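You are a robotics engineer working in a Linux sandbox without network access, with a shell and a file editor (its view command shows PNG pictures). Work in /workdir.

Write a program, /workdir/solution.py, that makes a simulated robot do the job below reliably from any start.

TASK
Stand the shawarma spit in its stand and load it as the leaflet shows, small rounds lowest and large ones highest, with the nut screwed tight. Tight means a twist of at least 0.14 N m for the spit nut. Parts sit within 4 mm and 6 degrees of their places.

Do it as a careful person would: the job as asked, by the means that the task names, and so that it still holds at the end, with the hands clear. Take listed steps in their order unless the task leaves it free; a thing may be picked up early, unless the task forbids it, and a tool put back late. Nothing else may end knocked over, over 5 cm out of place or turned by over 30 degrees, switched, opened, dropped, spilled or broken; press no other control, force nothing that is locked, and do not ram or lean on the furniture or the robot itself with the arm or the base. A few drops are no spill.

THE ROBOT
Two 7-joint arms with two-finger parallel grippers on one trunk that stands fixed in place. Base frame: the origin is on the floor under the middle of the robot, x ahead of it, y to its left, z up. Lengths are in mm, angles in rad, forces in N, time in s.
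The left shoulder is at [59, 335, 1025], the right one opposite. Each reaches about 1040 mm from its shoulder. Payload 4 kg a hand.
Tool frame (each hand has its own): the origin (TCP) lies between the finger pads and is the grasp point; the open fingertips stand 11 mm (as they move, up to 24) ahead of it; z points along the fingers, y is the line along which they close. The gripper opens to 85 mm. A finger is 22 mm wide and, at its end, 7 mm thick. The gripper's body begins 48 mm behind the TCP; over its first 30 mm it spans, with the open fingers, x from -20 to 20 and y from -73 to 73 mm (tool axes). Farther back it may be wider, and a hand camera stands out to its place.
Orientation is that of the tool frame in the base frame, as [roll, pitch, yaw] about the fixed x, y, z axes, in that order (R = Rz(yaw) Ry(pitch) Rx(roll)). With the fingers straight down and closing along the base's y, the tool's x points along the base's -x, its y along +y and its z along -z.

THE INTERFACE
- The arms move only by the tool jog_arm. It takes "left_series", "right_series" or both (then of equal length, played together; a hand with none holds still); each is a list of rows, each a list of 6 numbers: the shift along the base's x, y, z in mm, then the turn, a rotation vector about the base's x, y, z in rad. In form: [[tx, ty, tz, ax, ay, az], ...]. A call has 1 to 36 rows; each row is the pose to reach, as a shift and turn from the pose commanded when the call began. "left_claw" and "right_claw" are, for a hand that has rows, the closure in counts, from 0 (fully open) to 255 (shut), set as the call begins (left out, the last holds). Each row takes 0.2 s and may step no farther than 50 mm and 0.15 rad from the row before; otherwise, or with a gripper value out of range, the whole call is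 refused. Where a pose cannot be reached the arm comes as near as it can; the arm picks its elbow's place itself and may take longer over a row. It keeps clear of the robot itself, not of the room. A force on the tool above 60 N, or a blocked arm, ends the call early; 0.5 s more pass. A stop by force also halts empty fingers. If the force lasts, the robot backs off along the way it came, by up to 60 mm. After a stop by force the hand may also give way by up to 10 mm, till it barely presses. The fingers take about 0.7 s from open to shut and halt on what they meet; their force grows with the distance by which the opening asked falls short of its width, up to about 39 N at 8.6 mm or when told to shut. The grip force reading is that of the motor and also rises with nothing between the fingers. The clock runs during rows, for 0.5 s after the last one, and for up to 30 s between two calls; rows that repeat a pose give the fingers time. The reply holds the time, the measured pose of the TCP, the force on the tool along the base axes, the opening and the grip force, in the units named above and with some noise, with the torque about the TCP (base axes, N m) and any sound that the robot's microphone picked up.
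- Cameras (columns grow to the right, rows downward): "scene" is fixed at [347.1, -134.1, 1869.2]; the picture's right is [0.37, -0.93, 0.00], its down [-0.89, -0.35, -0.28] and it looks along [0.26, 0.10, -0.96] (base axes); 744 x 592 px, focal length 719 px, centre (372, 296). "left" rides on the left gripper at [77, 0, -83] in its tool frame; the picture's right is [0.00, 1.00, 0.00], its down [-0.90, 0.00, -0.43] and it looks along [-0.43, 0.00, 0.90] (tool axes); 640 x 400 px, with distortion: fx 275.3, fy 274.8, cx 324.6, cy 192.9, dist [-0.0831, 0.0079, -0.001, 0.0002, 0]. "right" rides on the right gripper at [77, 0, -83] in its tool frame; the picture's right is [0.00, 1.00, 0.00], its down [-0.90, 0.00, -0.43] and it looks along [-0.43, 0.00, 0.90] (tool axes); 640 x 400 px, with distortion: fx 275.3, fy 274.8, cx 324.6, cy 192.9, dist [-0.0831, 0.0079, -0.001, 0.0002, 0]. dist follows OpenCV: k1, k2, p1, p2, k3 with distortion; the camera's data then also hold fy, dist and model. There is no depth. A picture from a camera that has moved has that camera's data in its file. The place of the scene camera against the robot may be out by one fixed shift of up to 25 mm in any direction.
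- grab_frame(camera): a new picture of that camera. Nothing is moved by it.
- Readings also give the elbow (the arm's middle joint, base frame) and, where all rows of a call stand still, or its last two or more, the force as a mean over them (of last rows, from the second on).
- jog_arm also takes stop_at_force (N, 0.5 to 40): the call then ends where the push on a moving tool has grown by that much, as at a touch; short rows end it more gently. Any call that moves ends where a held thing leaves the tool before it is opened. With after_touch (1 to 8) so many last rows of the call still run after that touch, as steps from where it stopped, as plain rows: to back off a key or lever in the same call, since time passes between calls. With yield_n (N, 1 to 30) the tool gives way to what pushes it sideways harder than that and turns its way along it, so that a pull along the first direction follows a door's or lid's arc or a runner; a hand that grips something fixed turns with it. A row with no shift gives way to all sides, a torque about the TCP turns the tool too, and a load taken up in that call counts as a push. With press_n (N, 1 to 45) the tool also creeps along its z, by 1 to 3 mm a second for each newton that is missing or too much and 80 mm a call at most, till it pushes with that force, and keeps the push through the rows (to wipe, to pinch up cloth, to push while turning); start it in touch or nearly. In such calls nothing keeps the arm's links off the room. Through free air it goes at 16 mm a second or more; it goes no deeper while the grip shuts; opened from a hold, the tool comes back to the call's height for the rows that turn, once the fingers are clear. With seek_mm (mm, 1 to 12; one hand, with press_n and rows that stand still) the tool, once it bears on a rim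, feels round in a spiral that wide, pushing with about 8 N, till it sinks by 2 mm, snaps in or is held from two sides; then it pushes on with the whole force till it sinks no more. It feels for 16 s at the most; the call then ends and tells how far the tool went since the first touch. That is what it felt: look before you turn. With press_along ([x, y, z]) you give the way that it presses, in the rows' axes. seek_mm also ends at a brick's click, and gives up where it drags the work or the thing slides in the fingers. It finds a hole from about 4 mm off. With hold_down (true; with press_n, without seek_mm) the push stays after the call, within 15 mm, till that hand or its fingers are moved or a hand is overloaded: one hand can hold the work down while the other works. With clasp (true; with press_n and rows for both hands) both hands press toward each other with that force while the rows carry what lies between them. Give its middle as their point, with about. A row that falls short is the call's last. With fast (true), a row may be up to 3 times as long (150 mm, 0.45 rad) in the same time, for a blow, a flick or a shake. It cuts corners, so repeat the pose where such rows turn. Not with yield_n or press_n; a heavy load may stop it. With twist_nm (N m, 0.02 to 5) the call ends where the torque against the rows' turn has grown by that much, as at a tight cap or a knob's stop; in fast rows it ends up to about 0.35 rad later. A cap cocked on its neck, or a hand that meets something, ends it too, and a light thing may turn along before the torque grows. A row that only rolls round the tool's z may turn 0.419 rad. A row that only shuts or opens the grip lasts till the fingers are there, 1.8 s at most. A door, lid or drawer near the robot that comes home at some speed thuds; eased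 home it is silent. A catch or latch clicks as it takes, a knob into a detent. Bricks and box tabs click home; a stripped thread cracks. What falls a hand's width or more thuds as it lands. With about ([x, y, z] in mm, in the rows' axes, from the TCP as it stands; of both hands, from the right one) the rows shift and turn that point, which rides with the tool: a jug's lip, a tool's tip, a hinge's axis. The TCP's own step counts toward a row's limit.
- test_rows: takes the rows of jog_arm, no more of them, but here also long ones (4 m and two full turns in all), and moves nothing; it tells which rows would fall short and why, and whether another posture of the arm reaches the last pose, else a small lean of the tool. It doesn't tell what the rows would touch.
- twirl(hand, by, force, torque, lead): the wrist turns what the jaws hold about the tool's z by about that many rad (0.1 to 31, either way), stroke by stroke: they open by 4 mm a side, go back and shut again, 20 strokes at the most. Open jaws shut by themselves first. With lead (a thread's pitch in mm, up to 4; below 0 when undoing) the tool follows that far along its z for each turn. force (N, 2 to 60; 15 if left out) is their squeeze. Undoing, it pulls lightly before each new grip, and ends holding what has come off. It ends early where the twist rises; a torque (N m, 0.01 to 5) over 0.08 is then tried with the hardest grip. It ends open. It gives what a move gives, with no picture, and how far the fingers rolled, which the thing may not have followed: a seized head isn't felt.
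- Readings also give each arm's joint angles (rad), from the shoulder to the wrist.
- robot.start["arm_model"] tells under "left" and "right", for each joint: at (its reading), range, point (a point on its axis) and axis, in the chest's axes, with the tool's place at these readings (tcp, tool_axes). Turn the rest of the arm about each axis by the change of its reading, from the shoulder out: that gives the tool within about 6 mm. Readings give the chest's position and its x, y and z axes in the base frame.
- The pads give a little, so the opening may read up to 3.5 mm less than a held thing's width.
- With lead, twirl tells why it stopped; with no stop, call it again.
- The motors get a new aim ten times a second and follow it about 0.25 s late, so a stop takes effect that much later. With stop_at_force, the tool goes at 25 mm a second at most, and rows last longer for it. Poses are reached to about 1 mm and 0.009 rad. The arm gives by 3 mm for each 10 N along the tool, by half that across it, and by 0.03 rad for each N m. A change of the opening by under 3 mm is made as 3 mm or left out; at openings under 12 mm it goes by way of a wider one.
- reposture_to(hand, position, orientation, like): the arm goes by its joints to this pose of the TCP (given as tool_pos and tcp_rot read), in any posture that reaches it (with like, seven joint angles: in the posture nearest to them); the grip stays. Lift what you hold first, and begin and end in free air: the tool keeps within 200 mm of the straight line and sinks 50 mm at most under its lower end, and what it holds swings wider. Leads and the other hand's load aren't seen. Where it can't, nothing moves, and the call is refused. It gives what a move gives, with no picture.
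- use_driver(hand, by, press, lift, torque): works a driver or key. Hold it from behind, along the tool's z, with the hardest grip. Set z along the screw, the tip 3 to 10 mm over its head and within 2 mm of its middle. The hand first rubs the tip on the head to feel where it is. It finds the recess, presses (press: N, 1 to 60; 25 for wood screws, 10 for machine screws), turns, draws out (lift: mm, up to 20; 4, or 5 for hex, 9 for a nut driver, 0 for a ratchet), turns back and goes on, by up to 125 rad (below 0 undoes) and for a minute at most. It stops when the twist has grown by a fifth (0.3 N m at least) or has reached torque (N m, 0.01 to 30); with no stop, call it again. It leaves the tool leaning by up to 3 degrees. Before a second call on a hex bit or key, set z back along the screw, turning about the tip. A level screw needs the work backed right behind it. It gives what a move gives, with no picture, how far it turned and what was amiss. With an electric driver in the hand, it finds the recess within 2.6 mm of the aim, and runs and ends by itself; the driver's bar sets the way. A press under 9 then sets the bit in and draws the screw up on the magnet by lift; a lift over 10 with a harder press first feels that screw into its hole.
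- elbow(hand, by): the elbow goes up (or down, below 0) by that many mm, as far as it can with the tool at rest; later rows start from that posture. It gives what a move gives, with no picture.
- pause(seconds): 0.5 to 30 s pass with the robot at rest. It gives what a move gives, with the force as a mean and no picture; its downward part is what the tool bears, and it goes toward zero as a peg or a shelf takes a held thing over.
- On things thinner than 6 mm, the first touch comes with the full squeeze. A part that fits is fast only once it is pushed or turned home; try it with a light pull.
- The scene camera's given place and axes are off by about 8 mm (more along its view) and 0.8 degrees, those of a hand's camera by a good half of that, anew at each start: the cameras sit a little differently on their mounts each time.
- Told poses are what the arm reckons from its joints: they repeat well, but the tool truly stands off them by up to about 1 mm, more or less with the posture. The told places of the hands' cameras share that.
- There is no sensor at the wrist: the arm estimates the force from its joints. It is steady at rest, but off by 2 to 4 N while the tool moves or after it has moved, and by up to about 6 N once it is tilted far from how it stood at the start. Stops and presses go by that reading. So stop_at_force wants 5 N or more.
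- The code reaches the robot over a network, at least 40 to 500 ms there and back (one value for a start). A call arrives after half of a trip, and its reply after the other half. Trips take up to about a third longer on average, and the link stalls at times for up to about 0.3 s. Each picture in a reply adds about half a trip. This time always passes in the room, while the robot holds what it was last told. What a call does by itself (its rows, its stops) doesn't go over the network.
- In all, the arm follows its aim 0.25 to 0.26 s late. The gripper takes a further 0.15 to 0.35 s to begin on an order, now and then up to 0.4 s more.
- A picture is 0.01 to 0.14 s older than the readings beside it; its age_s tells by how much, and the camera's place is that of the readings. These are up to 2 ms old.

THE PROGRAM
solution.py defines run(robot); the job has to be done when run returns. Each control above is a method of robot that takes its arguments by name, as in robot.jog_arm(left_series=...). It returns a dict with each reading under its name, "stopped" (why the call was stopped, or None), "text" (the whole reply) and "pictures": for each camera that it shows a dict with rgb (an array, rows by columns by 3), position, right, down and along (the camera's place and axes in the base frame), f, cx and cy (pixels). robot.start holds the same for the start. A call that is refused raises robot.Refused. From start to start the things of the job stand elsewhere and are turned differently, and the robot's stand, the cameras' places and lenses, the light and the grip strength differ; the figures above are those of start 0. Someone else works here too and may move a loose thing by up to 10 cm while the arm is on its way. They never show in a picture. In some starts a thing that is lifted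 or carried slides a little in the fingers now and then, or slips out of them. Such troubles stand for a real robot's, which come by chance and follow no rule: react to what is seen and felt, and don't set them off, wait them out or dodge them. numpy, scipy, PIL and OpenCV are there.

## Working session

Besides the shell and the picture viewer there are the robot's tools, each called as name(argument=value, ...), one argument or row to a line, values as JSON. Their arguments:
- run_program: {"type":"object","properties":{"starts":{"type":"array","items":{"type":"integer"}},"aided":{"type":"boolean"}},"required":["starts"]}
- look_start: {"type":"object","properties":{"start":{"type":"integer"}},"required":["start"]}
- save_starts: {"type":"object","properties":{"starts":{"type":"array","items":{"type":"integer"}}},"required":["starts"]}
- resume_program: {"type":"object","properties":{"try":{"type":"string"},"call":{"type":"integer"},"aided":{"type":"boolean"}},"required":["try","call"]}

Start 0 reads:
clock: 0.0
left_tool_pos: [474.3, 265.9, 1035.0]
left_tcp_rot: [3.14, 0.0, -3.141]
left_wrist_force: [0.0, 0.0, 0.0]
left_moment: [0.0, 0.0, 0.0]
left_gripper_width: 85.2
left_grasp_force: 0.0
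left_joint angles: [-0.176, 0.316, -0.447, 1.552, 0.14, 1.307, 2.854]
left_elbow: [184.9, 358.0, 1425.7]
right_tool_pos: [323.6, -556.9, 1084.0]
right_tcp_rot: [3.14, 0.0, 3.142]
right_wrist_force: [0.0, 0.0, 0.0]
right_moment: [0.0, 0.0, 0.0]
right_gripper_width: 85.2
right_grasp_force: 0.0
right_joint angles: [-0.564, 0.087, 0.168, 1.646, -0.016, 1.41, -2.409]
right_elbow: [89.1, -355.0, 1444.0]
chest position: [0.0, -0.0, 1024.8]
chest axes: [[1.0, -0.0002, 0.0], [0.0002, 1.0, 0.0], [0.0, 0.0, 1.0]]
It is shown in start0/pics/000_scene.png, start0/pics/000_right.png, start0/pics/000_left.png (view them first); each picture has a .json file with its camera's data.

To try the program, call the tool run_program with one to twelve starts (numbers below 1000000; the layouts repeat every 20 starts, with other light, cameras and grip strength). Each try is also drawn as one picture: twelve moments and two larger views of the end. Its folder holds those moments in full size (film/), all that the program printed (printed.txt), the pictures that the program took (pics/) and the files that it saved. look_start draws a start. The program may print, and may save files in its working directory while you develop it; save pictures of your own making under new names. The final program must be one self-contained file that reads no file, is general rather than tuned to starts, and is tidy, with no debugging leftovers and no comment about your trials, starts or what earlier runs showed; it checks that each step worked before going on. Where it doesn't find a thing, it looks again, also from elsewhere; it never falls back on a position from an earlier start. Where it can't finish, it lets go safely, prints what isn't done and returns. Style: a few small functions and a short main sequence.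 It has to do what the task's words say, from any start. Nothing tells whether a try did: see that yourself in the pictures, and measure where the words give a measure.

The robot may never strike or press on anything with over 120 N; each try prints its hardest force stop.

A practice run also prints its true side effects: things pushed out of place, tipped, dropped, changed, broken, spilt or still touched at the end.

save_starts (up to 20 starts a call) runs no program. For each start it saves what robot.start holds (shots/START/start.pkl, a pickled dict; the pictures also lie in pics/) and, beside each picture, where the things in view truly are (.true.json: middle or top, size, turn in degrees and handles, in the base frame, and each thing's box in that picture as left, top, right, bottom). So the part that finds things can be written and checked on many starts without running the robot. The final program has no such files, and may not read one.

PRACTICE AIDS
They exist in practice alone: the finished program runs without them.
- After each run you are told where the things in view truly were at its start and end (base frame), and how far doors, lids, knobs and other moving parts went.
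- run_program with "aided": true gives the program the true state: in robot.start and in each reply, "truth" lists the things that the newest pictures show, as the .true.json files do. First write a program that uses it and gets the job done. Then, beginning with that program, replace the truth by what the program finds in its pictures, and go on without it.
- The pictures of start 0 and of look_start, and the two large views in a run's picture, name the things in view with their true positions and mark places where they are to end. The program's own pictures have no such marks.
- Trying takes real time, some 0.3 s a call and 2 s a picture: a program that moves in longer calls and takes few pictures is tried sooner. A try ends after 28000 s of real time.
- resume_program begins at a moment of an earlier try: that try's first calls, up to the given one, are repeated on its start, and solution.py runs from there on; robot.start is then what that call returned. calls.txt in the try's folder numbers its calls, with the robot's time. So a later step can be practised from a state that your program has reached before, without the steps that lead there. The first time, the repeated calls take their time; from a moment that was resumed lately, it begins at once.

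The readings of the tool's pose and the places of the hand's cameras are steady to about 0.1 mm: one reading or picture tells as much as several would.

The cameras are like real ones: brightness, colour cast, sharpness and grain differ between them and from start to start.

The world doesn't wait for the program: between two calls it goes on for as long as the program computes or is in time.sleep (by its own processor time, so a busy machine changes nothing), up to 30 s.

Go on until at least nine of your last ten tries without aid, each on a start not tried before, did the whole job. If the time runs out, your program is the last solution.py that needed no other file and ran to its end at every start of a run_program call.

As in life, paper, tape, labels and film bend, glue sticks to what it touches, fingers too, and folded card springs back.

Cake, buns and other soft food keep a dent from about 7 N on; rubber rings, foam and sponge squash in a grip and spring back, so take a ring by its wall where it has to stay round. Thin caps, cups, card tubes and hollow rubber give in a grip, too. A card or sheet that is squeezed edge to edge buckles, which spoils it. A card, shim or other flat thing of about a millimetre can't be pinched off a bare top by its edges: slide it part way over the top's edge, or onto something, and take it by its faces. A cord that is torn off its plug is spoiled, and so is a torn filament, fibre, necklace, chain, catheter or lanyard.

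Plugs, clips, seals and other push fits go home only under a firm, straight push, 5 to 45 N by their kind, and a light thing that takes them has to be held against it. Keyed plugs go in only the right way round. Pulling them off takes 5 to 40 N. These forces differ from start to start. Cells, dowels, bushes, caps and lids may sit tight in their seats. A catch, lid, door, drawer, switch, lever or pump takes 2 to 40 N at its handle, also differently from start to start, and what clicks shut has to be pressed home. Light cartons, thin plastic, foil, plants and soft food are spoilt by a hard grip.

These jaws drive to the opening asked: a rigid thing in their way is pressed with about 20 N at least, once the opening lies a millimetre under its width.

```bash
cd /workdir; ls -laR . | head -50; cat start0/pics/*.json; nproc; free -g; python3 -V; pip list 2>/dev/null | head -50
```

```text
.:
total 16
drwxr-xr-x  4 agent agent 4096 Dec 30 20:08 .
drwxr-xr-x 22 root  root  4096 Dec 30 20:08 ..
drwxr-xr-x  2 agent agent 4096 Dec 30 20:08 pics
drwxr-xr-x  3 agent agent 4096 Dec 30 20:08 start0

./pics:
total 8
drwxr-xr-x 2 agent agent 4096 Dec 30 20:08 .
drwxr-xr-x 4 agent agent 4096 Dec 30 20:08 ..

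./start0:
total 12
drwxr-xr-x 3 agent agent 4096 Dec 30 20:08 .
drwxr-xr-x 4 agent agent 4096 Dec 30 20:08 ..
drwxr-xr-x 2 agent agent 4096 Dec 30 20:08 pics

./start0/pics:
total 1296
drwxr-xr-x 2 agent agent   4096 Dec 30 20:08 .
drwxr-xr-x 3 agent agent   4096 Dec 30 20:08 ..
-rw-r--r-- 1 agent agent    270 Jan  1  1970 000_left.json
-rw-r--r-- 1 agent agent 345003 Jan  1  1970 000_left.png
-rw-r--r-- 1 agent agent    270 Jan  1  1970 000_right.json
-rw-r--r-- 1 agent agent 298015 Jan  1  1970 000_right.png
-rw-r--r-- 1 agent agent    197 Jan  1  1970 000_scene.json
-rw-r--r-- 1 agent agent 657787 Jan  1  1970 000_scene.png
{"position": [397.1, 266.5, 1117.9], "right": [0.0001, 1.0, 0.001], "down": [0.9027, -0.0005, 0.4303], "along": [0.4303, 0.0009, -0.9027], "f": 275.3, "cx": 324.6, "cy": 192.9, "fy": 274.8, "dist": [-0.0831, 0.0079, -0.001, 0.0002, 0], "model": "radial", "age_s": 0.029}{"position": [246.1, -556.2, 1167.6], "right": [0.0002, 1.0, 0.0012], "down": [0.9031, -0.0008, 0.4294], "along": [0.4294, 0.001, -0.9031], "f": 275.3, "cx": 324.6, "cy": 192.9, "fy": 274.8, "dist": [-0.0831, 0.0079, -0.001, 0.0002, 0], "model": "radial", "age_s": 0.03}{"position": [347.1, -134.1, 1869.2], "right": [0.3655, -0.9308, 0.0], "down": [-0.8924, -0.3504, -0.2842], "along": [0.2645, 0.1039, -0.9588], "f": 719.0, "cx": 372.0, "cy": 296.0, "age_s": 0.081}2
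               total        used        free      shared  buff/cache   available
Mem:               3           0           3           0           0           3
Swap:              0           0           0
Python 3.13.15
```

View /workdir/start0/pics/000_scene.png

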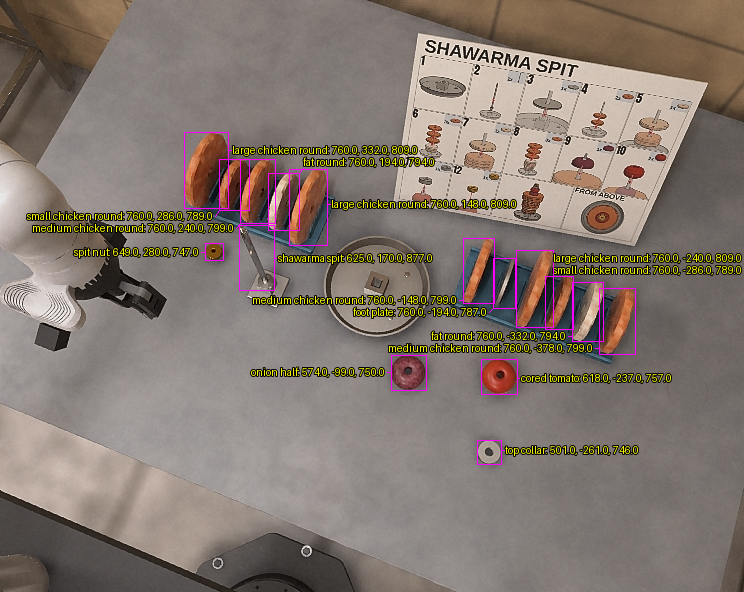

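View /workdir/start0/pics/000_left.png

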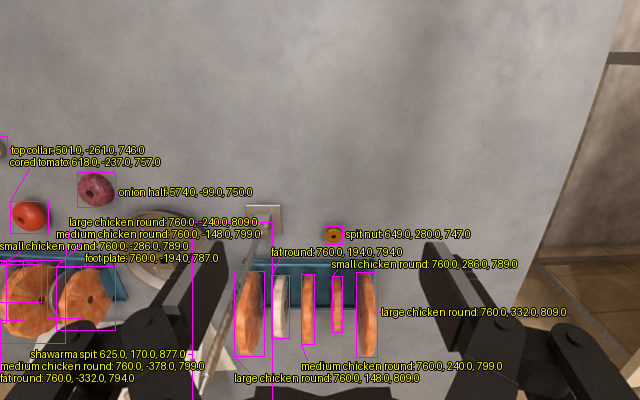

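View /workdir/start0/pics/000_right.png

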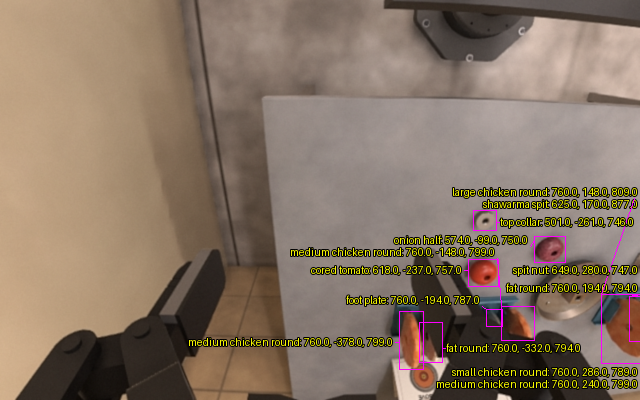

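save_starts(
  starts=[0,1,2,3,4,5,6,7,8,9,10,11,12,13,14,15,16,17,18,19],
)

```text
shots/0: start.pkl, pics/000_scene.true.json, pics/000_right.true.json, pics/000_left.true.json
shots/1: start.pkl, pics/000_scene.true.json, pics/000_right.true.json, pics/000_left.true.json
shots/2: start.pkl, pics/000_scene.true.json, pics/000_right.true.json, pics/000_left.true.json
shots/3: start.pkl, pics/000_scene.true.json, pics/000_right.true.json, pics/000_left.true.json
shots/4: start.pkl, pics/000_scene.true.json, pics/000_right.true.json, pics/000_left.true.json
shots/5: start.pkl, pics/000_scene.true.json, pics/000_right.true.json, pics/000_left.true.json
shots/6: start.pkl, pics/000_scene.true.json, pics/000_right.true.json, pics/000_left.true.json
shots/7: start.pkl, pics/000_scene.true.json, pics/000_right.true.json, pics/000_left.true.json
shots/8: start.pkl, pics/000_scene.true.json, pics/000_right.true.json, pics/000_left.true.json
shots/9: start.pkl, pics/000_scene.true.json, pics/000_right.true.json, pics/000_left.true.json
shots/10: start.pkl, pics/000_scene.true.json, pics/000_right.true.json, pics/000_left.true.json
shots/11: start.pkl, pics/000_scene.true.json, pics/000_right.true.json, pics/000_left.true.json
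shots/12: start.pkl, pics/000_scene.true.json, pics/000_right.true.json, pics/000_left.true.json
shots/13: start.pkl, pics/000_scene.true.json, pics/000_right.true.json, pics/000_left.true.json
shots/14: start.pkl, pics/000_scene.true.json, pics/000_right.true.json, pics/000_left.true.json
shots/15: start.pkl, pics/000_scene.true.json, pics/000_right.true.json, pics/000_left.true.json
shots/16: start.pkl, pics/000_scene.true.json, pics/000_right.true.json, pics/000_left.true.json
shots/17: start.pkl, pics/000_scene.true.json, pics/000_right.true.json, pics/000_left.true.json
shots/18: start.pkl, pics/000_scene.true.json, pics/000_right.true.json, pics/000_left.true.json
shots/19: start.pkl, pics/000_scene.true.json, pics/000_right.true.json, pics/000_left.true.json
```

```bash
cd /workdir; ls -R shots | head -40; cat shots/0/pics/*scene.true.json; python3 -c "
import cv2, scipy, numpy, PIL; print(cv2.__version__, scipy.__version__, numpy.__version__, PIL.__version__)
import pickle
d=pickle.load(open('shots/0/start.pkl','rb'))
for k,v in d.items():
    if k!='pictures': print(k, v)
print({k:{a:(b if a!='rgb' else b.shape) for a,b in v.items()} for k,v in d['pictures'].items()})
"
```

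```text
shots:
0
1
10
11
12
13
14
15
16
17
18
19
2
3
4
5
6
7
8
9

shots/0:
pics
start.pkl

shots/0/pics:
000_left.json
000_left.png
000_left.true.json
000_right.json
000_right.png
000_right.true.json
000_scene.json
000_scene.png
000_scene.true.json

shots/1:
pics
start.pkl
{"time_s": 0.0, "things": [{"name": "shawarma spit", "centre": [625.0, 170.0, 877.0], "size": [26.0, 26.0, 262.0], "yaw": -90.0, "tilt": 0, "foot_top_z": [746.0, 1008.0], "box": [239, 225, 274, 290]}, {"name": "foot plate", "centre": [760.0, -194.0, 787.0], "size": [82.0, 82.0, 6.0], "yaw": 90.0, "tilt": 90, "foot_top_z": [746.0, 828.0], "box": [493, 258, 515, 308]}, {"name": "small chicken round", "centre": [760.0, 286.0, 789.0], "size": [86.0, 86.0, 14.0], "yaw": 90.0, "tilt": 90, "foot_top_z": [746.0, 832.0], "box": [219, 159, 249, 210]}, {"name": "small chicken round", "centre": [760.0, -286.0, 789.0], "size": [86.0, 86.0, 14.0], "yaw": 90.0, "tilt": 90, "foot_top_z": [746.0, 832.0], "box": [545, 276, 573, 329]}, {"name": "fat round", "centre": [760.0, 194.0, 794.0], "size": [96.0, 96.0, 14.0], "yaw": 90.0, "tilt": 90, "foot_top_z": [746.0, 842.0], "box": [268, 173, 299, 230]}, {"name": "medium chicken round", "centre": [760.0, 240.0, 799.0], "size": [106.0, 106.0, 14.0], "yaw": 180.0, "tilt": 90, "foot_top_z": [746.0, 852.0], "box": [240, 159, 275, 223]}, {"name": "medium chicken round", "centre": [760.0, -148.0, 799.0], "size": [106.0, 106.0, 14.0], "yaw": 180.0, "tilt": 90, "foot_top_z": [746.0, 852.0], "box": [463, 238, 494, 303]}, {"name": "medium chicken round", "centre": [760.0, -378.0, 799.0], "size": [106.0, 106.0, 14.0], "yaw": 180.0, "tilt": 90, "foot_top_z": [746.0, 852.0], "box": [599, 288, 635, 354]}, {"name": "fat round", "centre": [760.0, -332.0, 794.0], "size": [96.0, 96.0, 14.0],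 "yaw": 90.0, "tilt": 90, "foot_top_z": [746.0, 842.0], "box": [572, 282, 603, 341]}, {"name": "large chicken round", "centre": [760.0, 332.0, 809.0], "size": [126.0, 126.0, 14.0], "yaw": 90.0, "tilt": 90, "foot_top_z": [746.0, 872.0], "box": [184, 132, 228, 208]}, {"name": "large chicken round", "centre": [760.0, 148.0, 809.0], "size": [126.0, 126.0, 14.0], "yaw": 90.0, "tilt": 90, "foot_top_z": [746.0, 872.0], "box": [289, 169, 327, 245]}, {"name": "large chicken round", "centre": [760.0, -240.0, 809.0], "size": [126.0, 126.0, 14.0], "yaw": 90.0, "tilt": 90, "foot_top_z": [746.0, 872.0], "box": [516, 250, 553, 327]}, {"name": "onion half", "centre": [574.0, -99.0, 750.0], "size": [54.0, 54.0, 20.0], "yaw": -108.0, "tilt": 0, "foot_top_z": [740.0, 760.0], "box": [391, 355, 426, 390]}, {"name": "cored tomato", "centre": [618.0, -237.0, 757.0], "size": [53.0, 53.0, 34.0], "yaw": -105.0, "tilt": 0, "foot_top_z": [740.0, 774.0], "box": [481, 359, 517, 394]}, {"name": "top collar", "centre": [501.0, -261.0, 746.0], "size": [35.0, 35.0, 12.0], "yaw": -92.0, "tilt": 0, "foot_top_z": [740.0, 752.0], "box": [477, 440, 501, 464]}, {"name": "spit nut", "centre": [649.0, 280.0, 747.0], "size": [27.0, 27.0, 15.0], "yaw": -127.0, "tilt": 0, "foot_top_z": [740.0, 755.0], "box": [205, 243, 223, 260]}]}4.12.0 1.16.1 2.3.5 12.3.0
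stopped None
text clock: 0.0
left_tool_pos: [474.3, 265.9, 1035.0]
left_tcp_rot: [3.14, 0.0, -3.141]
left_wrist_force: [0.0, 0.0, 0.0]
left_moment: [0.0, 0.0, 0.0]
left_gripper_width: 85.2
left_grasp_force: 0.0
left_joint angles: [-0.176, 0.316, -0.447, 1.552, 0.14, 1.307, 2.854]
left_elbow: [184.9, 358.0, 1425.7]
right_tool_pos: [323.6, -556.9, 1084.0]
right_tcp_rot: [3.14, 0.0, 3.142]
right_wrist_force: [0.0, 0.0, 0.0]
right_moment: [0.0, 0.0, 0.0]
right_gripper_width: 85.2
right_grasp_force: 0.0
right_joint angles: [-0.564, 0.087, 0.168, 1.646, -0.016, 1.41, -2.409]
right_elbow: [89.1, -355.0, 1444.0]
chest position: [0.0, -0.0, 1024.8]
chest axes: [[1.0, -0.0002, 0.0], [0.0002, 1.0, 0.0], [0.0, 0.0, 1.0]]
clock 0.0
left_tool_pos [474.3, 265.9, 1035.0]
left_tcp_rot [3.14, 0.0, -3.141]
left_wrist_force [0.0, 0.0, 0.0]
left_moment [0.0, 0.0, 0.0]
left_gripper_width 85.2
left_grasp_force 0.0
left_joint angles [-0.176, 0.316, -0.447, 1.552, 0.14, 1.307, 2.854]
left_elbow [184.9, 358.0, 1425.7]
right_tool_pos [323.6, -556.9, 1084.0]
right_tcp_rot [3.14, 0.0, 3.142]
right_wrist_force [0.0, 0.0, 0.0]
right_moment [0.0, 0.0, 0.0]
right_gripper_width 85.2
right_grasp_force 0.0
right_joint angles [-0.564, 0.087, 0.168, 1.646, -0.016, 1.41, -2.409]
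right_elbow [89.1, -355.0, 1444.0]
chest position [0.0, -0.0, 1024.8]
chest axes [[1.0, -0.0002, 0.0], [0.0002, 1.0, 0.0], [0.0, 0.0, 1.0]]
arm_model {'left': {'at': [-0.17558, 0.31538, -0.44663, 1.55125, 0.14015, 1.30708, 2.85292], 'range': [[-3.05433, 3.05433], [-2.19911, 2.19911], [-3.05433, 3.05433], [0.03491, 2.53073], [-3.05433, 3.05433], [-2.04204, 2.04204], [-3.05433, 3.05433]], 'point': [[60.0, 330.0, -128.4], [59.1, 335.3, 0.0], [122.2, 353.0, 200.0], [184.8, 358.2, 400.9], [376.2, 294.9, 347.3], [474.2, 265.7, 319.6], [474.1, 265.7, 152.2]], 'axis': [[0.0, 0.0, -1.0], [-0.1748, 0.9846, 0.0], [0.3053, 0.0542, 0.9507], [0.2468, 0.9598, -0.134], [0.9255, -0.2744, -0.2611], [0.2845, 0.9587, 0.0009], [-0.0001, 0.001, -1.0]], 'slides': [False, False, False, False, False, False, False], 'tcp': [474.1, 265.8, 10.1], 'tool_axes': [[-1.0, -0.0002, 0.0001], [-0.0002, 1.0, 0.001], [-0.0001, 0.001, -1.0]]}, 'right': {'at': [-0.56322, 0.08674, 0.16755, 1.64637, -0.01501, 1.41075, -2.4089], 'range': [[-3.05433, 3.05433], [-2.19911, 2.19911], [-3.05433, 3.05433], [0.03491, 2.53073], [-3.05433, 3.05433], [-2.04204, 2.04204], [-3.05433, 3.05433]], 'point': [[60.0, -330.0, -128.4], [57.1, -334.5, 0.0], [69.1, -349.7, 209.6], [88.8, -354.6, 419.1], [246.0, -487.5, 385.6], [323.8, -557.3, 368.6], [323.9, -557.0, 201.1]], 'axis': [[0.0, 0.0, 1.0], [0.5339, 0.8455, 0.0], [-0.0732, 0.0462, -0.9962], [0.667, 0.7449, -0.0144], [-0.7338, 0.6602, 0.1604], [0.6689, 0.7434, 0.0003], [0.0006, -0.001, 1.0]], 'slides': [False, False, False, False, False, False, False], 'tcp': [323.8, -556.9, 59.1], 'tool_axes': [[-1.0, -0.0001, 0.0006], [-0.0001, 1.0, 0.001], [-0.0006, 0.001, -1.0]]}}
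{'scene': {'position': array([ 347.1, -134.1, 1869.2]), 'right': array([ 0.3655, -0.9308,  0.    ]), 'down': array([-0.8924, -0.3504, -0.2842]), 'along': array([ 0.2645,  0.1039, -0.9588]), 'f': 719.0, 'cx': 372.0, 'cy': 296.0, 'age_s': 0.081, 'rgb': (592, 744, 3)}, 'right': {'position': array([ 246.1, -556.2, 1167.6]), 'right': array([2.0e-04, 1.0e+00, 1.2e-03]), 'down': array([ 9.031e-01, -8.000e-04,  4.294e-01]), 'along': array([ 0.4294,  0.001 , -0.9031]), 'f': 275.3, 'cx': 324.6, 'cy': 192.9, 'fy': 274.8, 'dist': array([-0.0831,  0.0079, -0.001 ,  0.0002,  0.    ]), 'model': 'radial', 'age_s': 0.03, 'rgb': (400, 640, 3)}, 'left': {'position': array([ 397.1,  266.5, 1117.9]), 'right': array([1.e-04, 1.e+00, 1.e-03]), 'down': array([ 9.027e-01, -5.000e-04,  4.303e-01]), 'along': array([ 4.303e-01,  9.000e-04, -9.027e-01]), 'f': 275.3, 'cx': 324.6, 'cy': 192.9, 'fy': 274.8, 'dist': array([-0.0831,  0.0079, -0.001 ,  0.0002,  0.    ]), 'model': 'radial', 'age_s': 0.029, 'rgb': (400, 640, 3)}}
```

```bash
cd /workdir; mkdir -p v; python3 -c "
import cv2, numpy as np, json
im=cv2.imread('shots/0/pics/000_scene.png')
c=im[20:260,385:720]
cv2.imwrite('v/leaf.png',cv2.resize(c,None,fx=4.5,fy=4.5,interpolation=cv2.INTER_CUBIC))
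c=im[120:480,170:660]
cv2.imwrite('v/things.png',cv2.resize(c,None,fx=3,fy=3,interpolation=cv2.INTER_CUBIC))
ims=[cv2.imread(f'shots/{i}/pics/000_scene.png') for i in range(20)]
print([i.shape for i in ims])
for k in range(0,20,4):
    a=ims[k:k+4]
    cv2.imwrite(f'v/m{k}.png',np.vstack([np.hstack(a[:2]),np.hstack(a[2:])]))
for i in range(20):
    t=json.load(open(f'shots/{i}/pics/000_scene.true.json'))['things']
    print(i, json.load(open(f'shots/{i}/pics/000_scene.json')))
    for x in t: print('   ',x['name'],x['centre'],x['size'],x['yaw'],x['tilt']) if i<4 else None
"
```

```text
[(592, 744, 3), (592, 744, 3), (592, 744, 3), (592, 744, 3), (592, 744, 3), (592, 744, 3), (592, 744, 3), (592, 744, 3), (592, 744, 3), (592, 744, 3), (592, 744, 3), (592, 744, 3), (592, 744, 3), (592, 744, 3), (592, 744, 3), (592, 744, 3), (592, 744, 3), (592, 744, 3), (592, 744, 3), (592, 744, 3)]
0 {'position': [347.1, -134.1, 1869.2], 'right': [0.3655, -0.9308, 0.0], 'down': [-0.8924, -0.3504, -0.2842], 'along': [0.2645, 0.1039, -0.9588], 'f': 719.0, 'cx': 372.0, 'cy': 296.0, 'age_s': 0.081}
    shawarma spit [625.0, 170.0, 877.0] [26.0, 26.0, 262.0] -90.0 0
    foot plate [760.0, -194.0, 787.0] [82.0, 82.0, 6.0] 90.0 90
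    small chicken round [760.0, 286.0, 789.0] [86.0, 86.0, 14.0] 90.0 90
    small chicken round [760.0, -286.0, 789.0] [86.0, 86.0, 14.0] 90.0 90
    fat round [760.0, 194.0, 794.0] [96.0, 96.0, 14.0] 90.0 90
    medium chicken round [760.0, 240.0, 799.0] [106.0, 106.0, 14.0] 180.0 90
    medium chicken round [760.0, -148.0, 799.0] [106.0, 106.0, 14.0] 180.0 90
    medium chicken round [760.0, -378.0, 799.0] [106.0, 106.0, 14.0] 180.0 90
    fat round [760.0, -332.0, 794.0] [96.0, 96.0, 14.0] 90.0 90
    large chicken round [760.0, 332.0, 809.0] [126.0, 126.0, 14.0] 90.0 90
    large chicken round [760.0, 148.0, 809.0] [126.0, 126.0, 14.0] 90.0 90
    large chicken round [760.0, -240.0, 809.0] [126.0, 126.0, 14.0] 90.0 90
    onion half [574.0, -99.0, 750.0] [54.0, 54.0, 20.0] -108.0 0
    cored tomato [618.0, -237.0, 757.0] [53.0, 53.0, 34.0] -105.0 0
    top collar [501.0, -261.0, 746.0] [35.0, 35.0, 12.0] -92.0 0
    spit nut [649.0, 280.0, 747.0] [27.0, 27.0, 15.0] -127.0 0
1 {'position': [111.0, 271.1, 2185.1], 'right': [-0.3832, -0.9237, 0.0], 'down': [-0.8368, 0.3471, -0.4234], 'along': [0.3911, -0.1622, -0.9059], 'f': 813.3, 'cx': 372.0, 'cy': 296.0, 'age_s': 0.02}
    shawarma spit [625.0, 170.0, 877.0] [26.0, 26.0, 262.0] -90.0 0
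    foot plate [760.0, -194.0, 787.0] [82.0, 82.0, 6.0] 90.0 90
    small chicken round [760.0, 286.0, 789.0] [86.0, 86.0, 14.0] 90.0 90
    small chicken round [760.0, -286.0, 789.0] [86.0, 86.0, 14.0] 90.0 90
    fat round [760.0, 194.0, 794.0] [96.0, 96.0, 14.0] 90.0 90
    medium chicken round [760.0, 240.0, 799.0] [106.0, 106.0, 14.0] 180.0 90
    medium chicken round [760.0, -148.0, 799.0] [106.0, 106.0, 14.0] 180.0 90
    medium chicken round [760.0, -378.0, 799.0] [106.0, 106.0, 14.0] 180.0 90
    fat round [760.0, -332.0, 794.0] [96.0, 96.0, 14.0] 90.0 90
    large chicken round [760.0, 332.0, 809.0] [126.0, 126.0, 14.0] 90.0 90
    large chicken round [760.0, 148.0, 809.0] [126.0, 126.0, 14.0] 90.0 90
    large chicken round [760.0, -240.0, 809.0] [126.0, 126.0, 14.0] 90.0 90
    onion half [647.0, -208.0, 750.0] [54.0, 54.0, 20.0] -85.0 0
    cored tomato [535.0, -126.0, 757.0] [53.0, 53.0, 34.0] -118.0 0
    top collar [565.0, -214.0, 746.0] [35.0, 35.0, 12.0] -125.0 0
    spit nut [548.0, 192.0, 747.0] [27.0, 27.0, 15.0] -108.0 0
2 {'position': [363.9, 99.3, 1839.4], 'right': [-0.2639, -0.9646, 0.0], 'down': [-0.9132, 0.2498, -0.322], 'along': [0.3105, -0.085, -0.9468], 'f': 661.7, 'cx': 372.0, 'cy': 296.0, 'age_s': 0.086}
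    shawarma spit [625.0, 170.0, 877.0] [26.0, 26.0, 262.0] -90.0 0
    foot plate [760.0, -194.0, 787.0] [82.0, 82.0, 6.0] 90.0 90
    small chicken round [760.0, 286.0, 789.0] [86.0, 86.0, 14.0] 90.0 90
    small chicken round [760.0, -286.0, 789.0] [86.0, 86.0, 14.0] 90.0 90
    fat round [760.0, 194.0, 794.0] [96.0, 96.0, 14.0] 90.0 90
    medium chicken round [760.0, 240.0, 799.0] [106.0, 106.0, 14.0] 180.0 90
    medium chicken round [760.0, -148.0, 799.0] [106.0, 106.0, 14.0] 180.0 90
    medium chicken round [760.0, -378.0, 799.0] [106.0, 106.0, 14.0] 180.0 90
    fat round [760.0, -332.0, 794.0] [96.0, 96.0, 14.0] 90.0 90
    large chicken round [760.0, 332.0, 809.0] [126.0, 126.0, 14.0] 90.0 90
    large chicken round [760.0, 148.0, 809.0] [126.0, 126.0, 14.0] 90.0 90
    large chicken round [760.0, -240.0, 809.0] [126.0, 126.0, 14.0] 90.0 90
    onion half [519.0, -137.0, 750.0] [54.0, 54.0, 20.0] -59.0 0
    cored tomato [617.0, -241.0, 757.0] [53.0, 53.0, 34.0] -98.0 0
    top collar [518.0, -336.0, 746.0] [35.0, 35.0, 12.0] -79.0 0
    spit nut [554.0, 189.0, 747.0] [27.0, 27.0, 15.0] -99.0 0
3 {'position': [324.3, -209.6, 1844.2], 'right': [0.1093, -0.994, 0.0], 'down': [-0.9449, -0.1039, -0.3103], 'along': [0.3085, 0.0339, -0.9506], 'f': 549.9, 'cx': 372.0, 'cy': 296.0, 'age_s': 0.052}
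    shawarma spit [625.0, 170.0, 877.0] [26.0, 26.0, 262.0] -90.0 0
    foot plate [760.0, -194.0, 787.0] [82.0, 82.0, 6.0] 90.0 90
    small chicken round [760.0, 286.0, 789.0] [86.0, 86.0, 14.0] 90.0 90
    small chicken round [760.0, -286.0, 789.0] [86.0, 86.0, 14.0] 90.0 90
    fat round [760.0, 194.0, 794.0] [96.0, 96.0, 14.0] 90.0 90
    medium chicken round [760.0, 240.0, 799.0] [106.0, 106.0, 14.0] 180.0 90
    medium chicken round [760.0, -148.0, 799.0] [106.0, 106.0, 14.0] 180.0 90
    medium chicken round [760.0, -378.0, 799.0] [106.0, 106.0, 14.0] 180.0 90
    fat round [760.0, -332.0, 794.0] [96.0, 96.0, 14.0] 90.0 90
    large chicken round [760.0, 332.0, 809.0] [126.0, 126.0, 14.0] 90.0 90
    large chicken round [760.0, 148.0, 809.0] [126.0, 126.0, 14.0] 90.0 90
    large chicken round [760.0, -240.0, 809.0] [126.0, 126.0, 14.0] 90.0 90
    onion half [567.0, -82.0, 750.0] [54.0, 54.0, 20.0] -55.0 0
    cored tomato [551.0, -217.0, 757.0] [53.0, 53.0, 34.0] -99.0 0
    top collar [569.0, -339.0, 746.0] [35.0, 35.0, 12.0] -123.0 0
    spit nut [579.0, 285.0, 747.0] [27.0, 27.0, 15.0] -61.0 0
4 {'position': [421.4, -731.5, 1668.4], 'right': [0.8956, -0.4448, 0.0], 'down': [-0.325, -0.6544, -0.6828], 'along': [0.3037, 0.6115, -0.7306], 'f': 680.3, 'cx': 372.0, 'cy': 296.0, 'age_s': 0.083}
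5 {'position': [376.4, -173.0, 1869.4], 'right': [0.3487, -0.9372, 0.0], 'down': [-0.9048, -0.3366, -0.261], 'along': [0.2446, 0.091, -0.9654], 'f': 647.0, 'cx': 372.0, 'cy': 296.0, 'age_s': 0.037}
6 {'position': [460.4, -264.6, 1857.7], 'right': [0.5914, -0.8064, 0.0], 'down': [-0.7576, -0.5556, -0.3426], 'along': [0.2763, 0.2026, -0.9395], 'f': 604.5, 'cx': 372.0, 'cy': 296.0, 'age_s': 0.131}
7 {'position': [410.8, -152.9, 1898.6], 'right': [0.3156, -0.9489, 0.0], 'down': [-0.9183, -0.3054, -0.252], 'along': [0.2391, 0.0795, -0.9677], 'f': 667.3, 'cx': 372.0, 'cy': 296.0, 'age_s': 0.108}
8 {'position': [358.1, -327.0, 1844.9], 'right': [0.614, -0.7893, 0.0], 'down': [-0.7132, -0.5547, -0.4285], 'along': [0.3383, 0.2631, -0.9035], 'f': 675.9, 'cx': 372.0, 'cy': 296.0, 'age_s': 0.091}
9 {'position': [270.1, -153.7, 1869.8], 'right': [0.3956, -0.9184, 0.0], 'down': [-0.8434, -0.3633, -0.3958], 'along': [0.3635, 0.1566, -0.9184], 'f': 694.5, 'cx': 372.0, 'cy': 296.0, 'age_s': 0.081}
10 {'position': [416.5, 53.1, 1998.7], 'right': [-0.3561, -0.9345, 0.0], 'down': [-0.9123, 0.3476, -0.2165], 'along': [0.2023, -0.0771, -0.9763], 'f': 678.7, 'cx': 372.0, 'cy': 296.0, 'age_s': 0.092}
11 {'position': [400.8, -276.9, 1829.3], 'right': [0.568, -0.823, 0.0], 'down': [-0.7731, -0.5336, -0.3428], 'along': [0.2821, 0.1947, -0.9394], 'f': 642.8, 'cx': 372.0, 'cy': 296.0, 'age_s': 0.1}
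12 {'position': [304.9, -42.1, 1864.4], 'right': [0.1771, -0.9842, 0.0], 'down': [-0.9199, -0.1655, -0.3554], 'along': [0.3498, 0.0629, -0.9347], 'f': 791.5, 'cx': 372.0, 'cy': 296.0, 'age_s': 0.068}
13 {'position': [371.5, 10.2, 2197.3], 'right': [-0.0631, -0.998, 0.0], 'down': [-0.9751, 0.0617, -0.2128], 'along': [0.2124, -0.0134, -0.9771], 'f': 813.3, 'cx': 372.0, 'cy': 296.0, 'age_s': 0.067}
14 {'position': [507.1, -347.9, 1757.9], 'right': [0.8614, -0.508, 0.0], 'down': [-0.4586, -0.7776, -0.4302], 'along': [0.2185, 0.3705, -0.9027], 'f': 627.3, 'cx': 372.0, 'cy': 296.0, 'age_s': 0.105}
15 {'position': [461.0, -215.6, 1850.9], 'right': [0.4665, -0.8845, 0.0], 'down': [-0.843, -0.4446, -0.3029], 'along': [0.2679, 0.1413, -0.953], 'f': 618.9, 'cx': 372.0, 'cy': 296.0, 'age_s': 0.042}
16 {'position': [479.6, -316.0, 1720.4], 'right': [0.8453, -0.5343, 0.0], 'down': [-0.4883, -0.7726, -0.4058], 'along': [0.2168, 0.343, -0.914], 'f': 556.2, 'cx': 372.0, 'cy': 296.0, 'age_s': 0.096}
17 {'position': [244.0, -148.2, 1852.0], 'right': [0.3255, -0.9455, 0.0], 'down': [-0.8762, -0.3016, -0.3759], 'along': [0.3555, 0.1224, -0.9266], 'f': 634.4, 'cx': 372.0, 'cy': 296.0, 'age_s': 0.041}
18 {'position': [384.9, -192.4, 1880.8], 'right': [0.4304, -0.9026, 0.0], 'down': [-0.8614, -0.4108, -0.2988], 'along': [0.2697, 0.1286, -0.9543], 'f': 752.9, 'cx': 372.0, 'cy': 296.0, 'age_s': 0.102}
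19 {'position': [379.1, 89.3, 1825.6], 'right': [-0.2666, -0.9638, 0.0], 'down': [-0.9081, 0.2512, -0.335], 'along': [0.3229, -0.0893, -0.9422], 'f': 700.8, 'cx': 372.0, 'cy': 296.0, 'age_s': 0.093}
```

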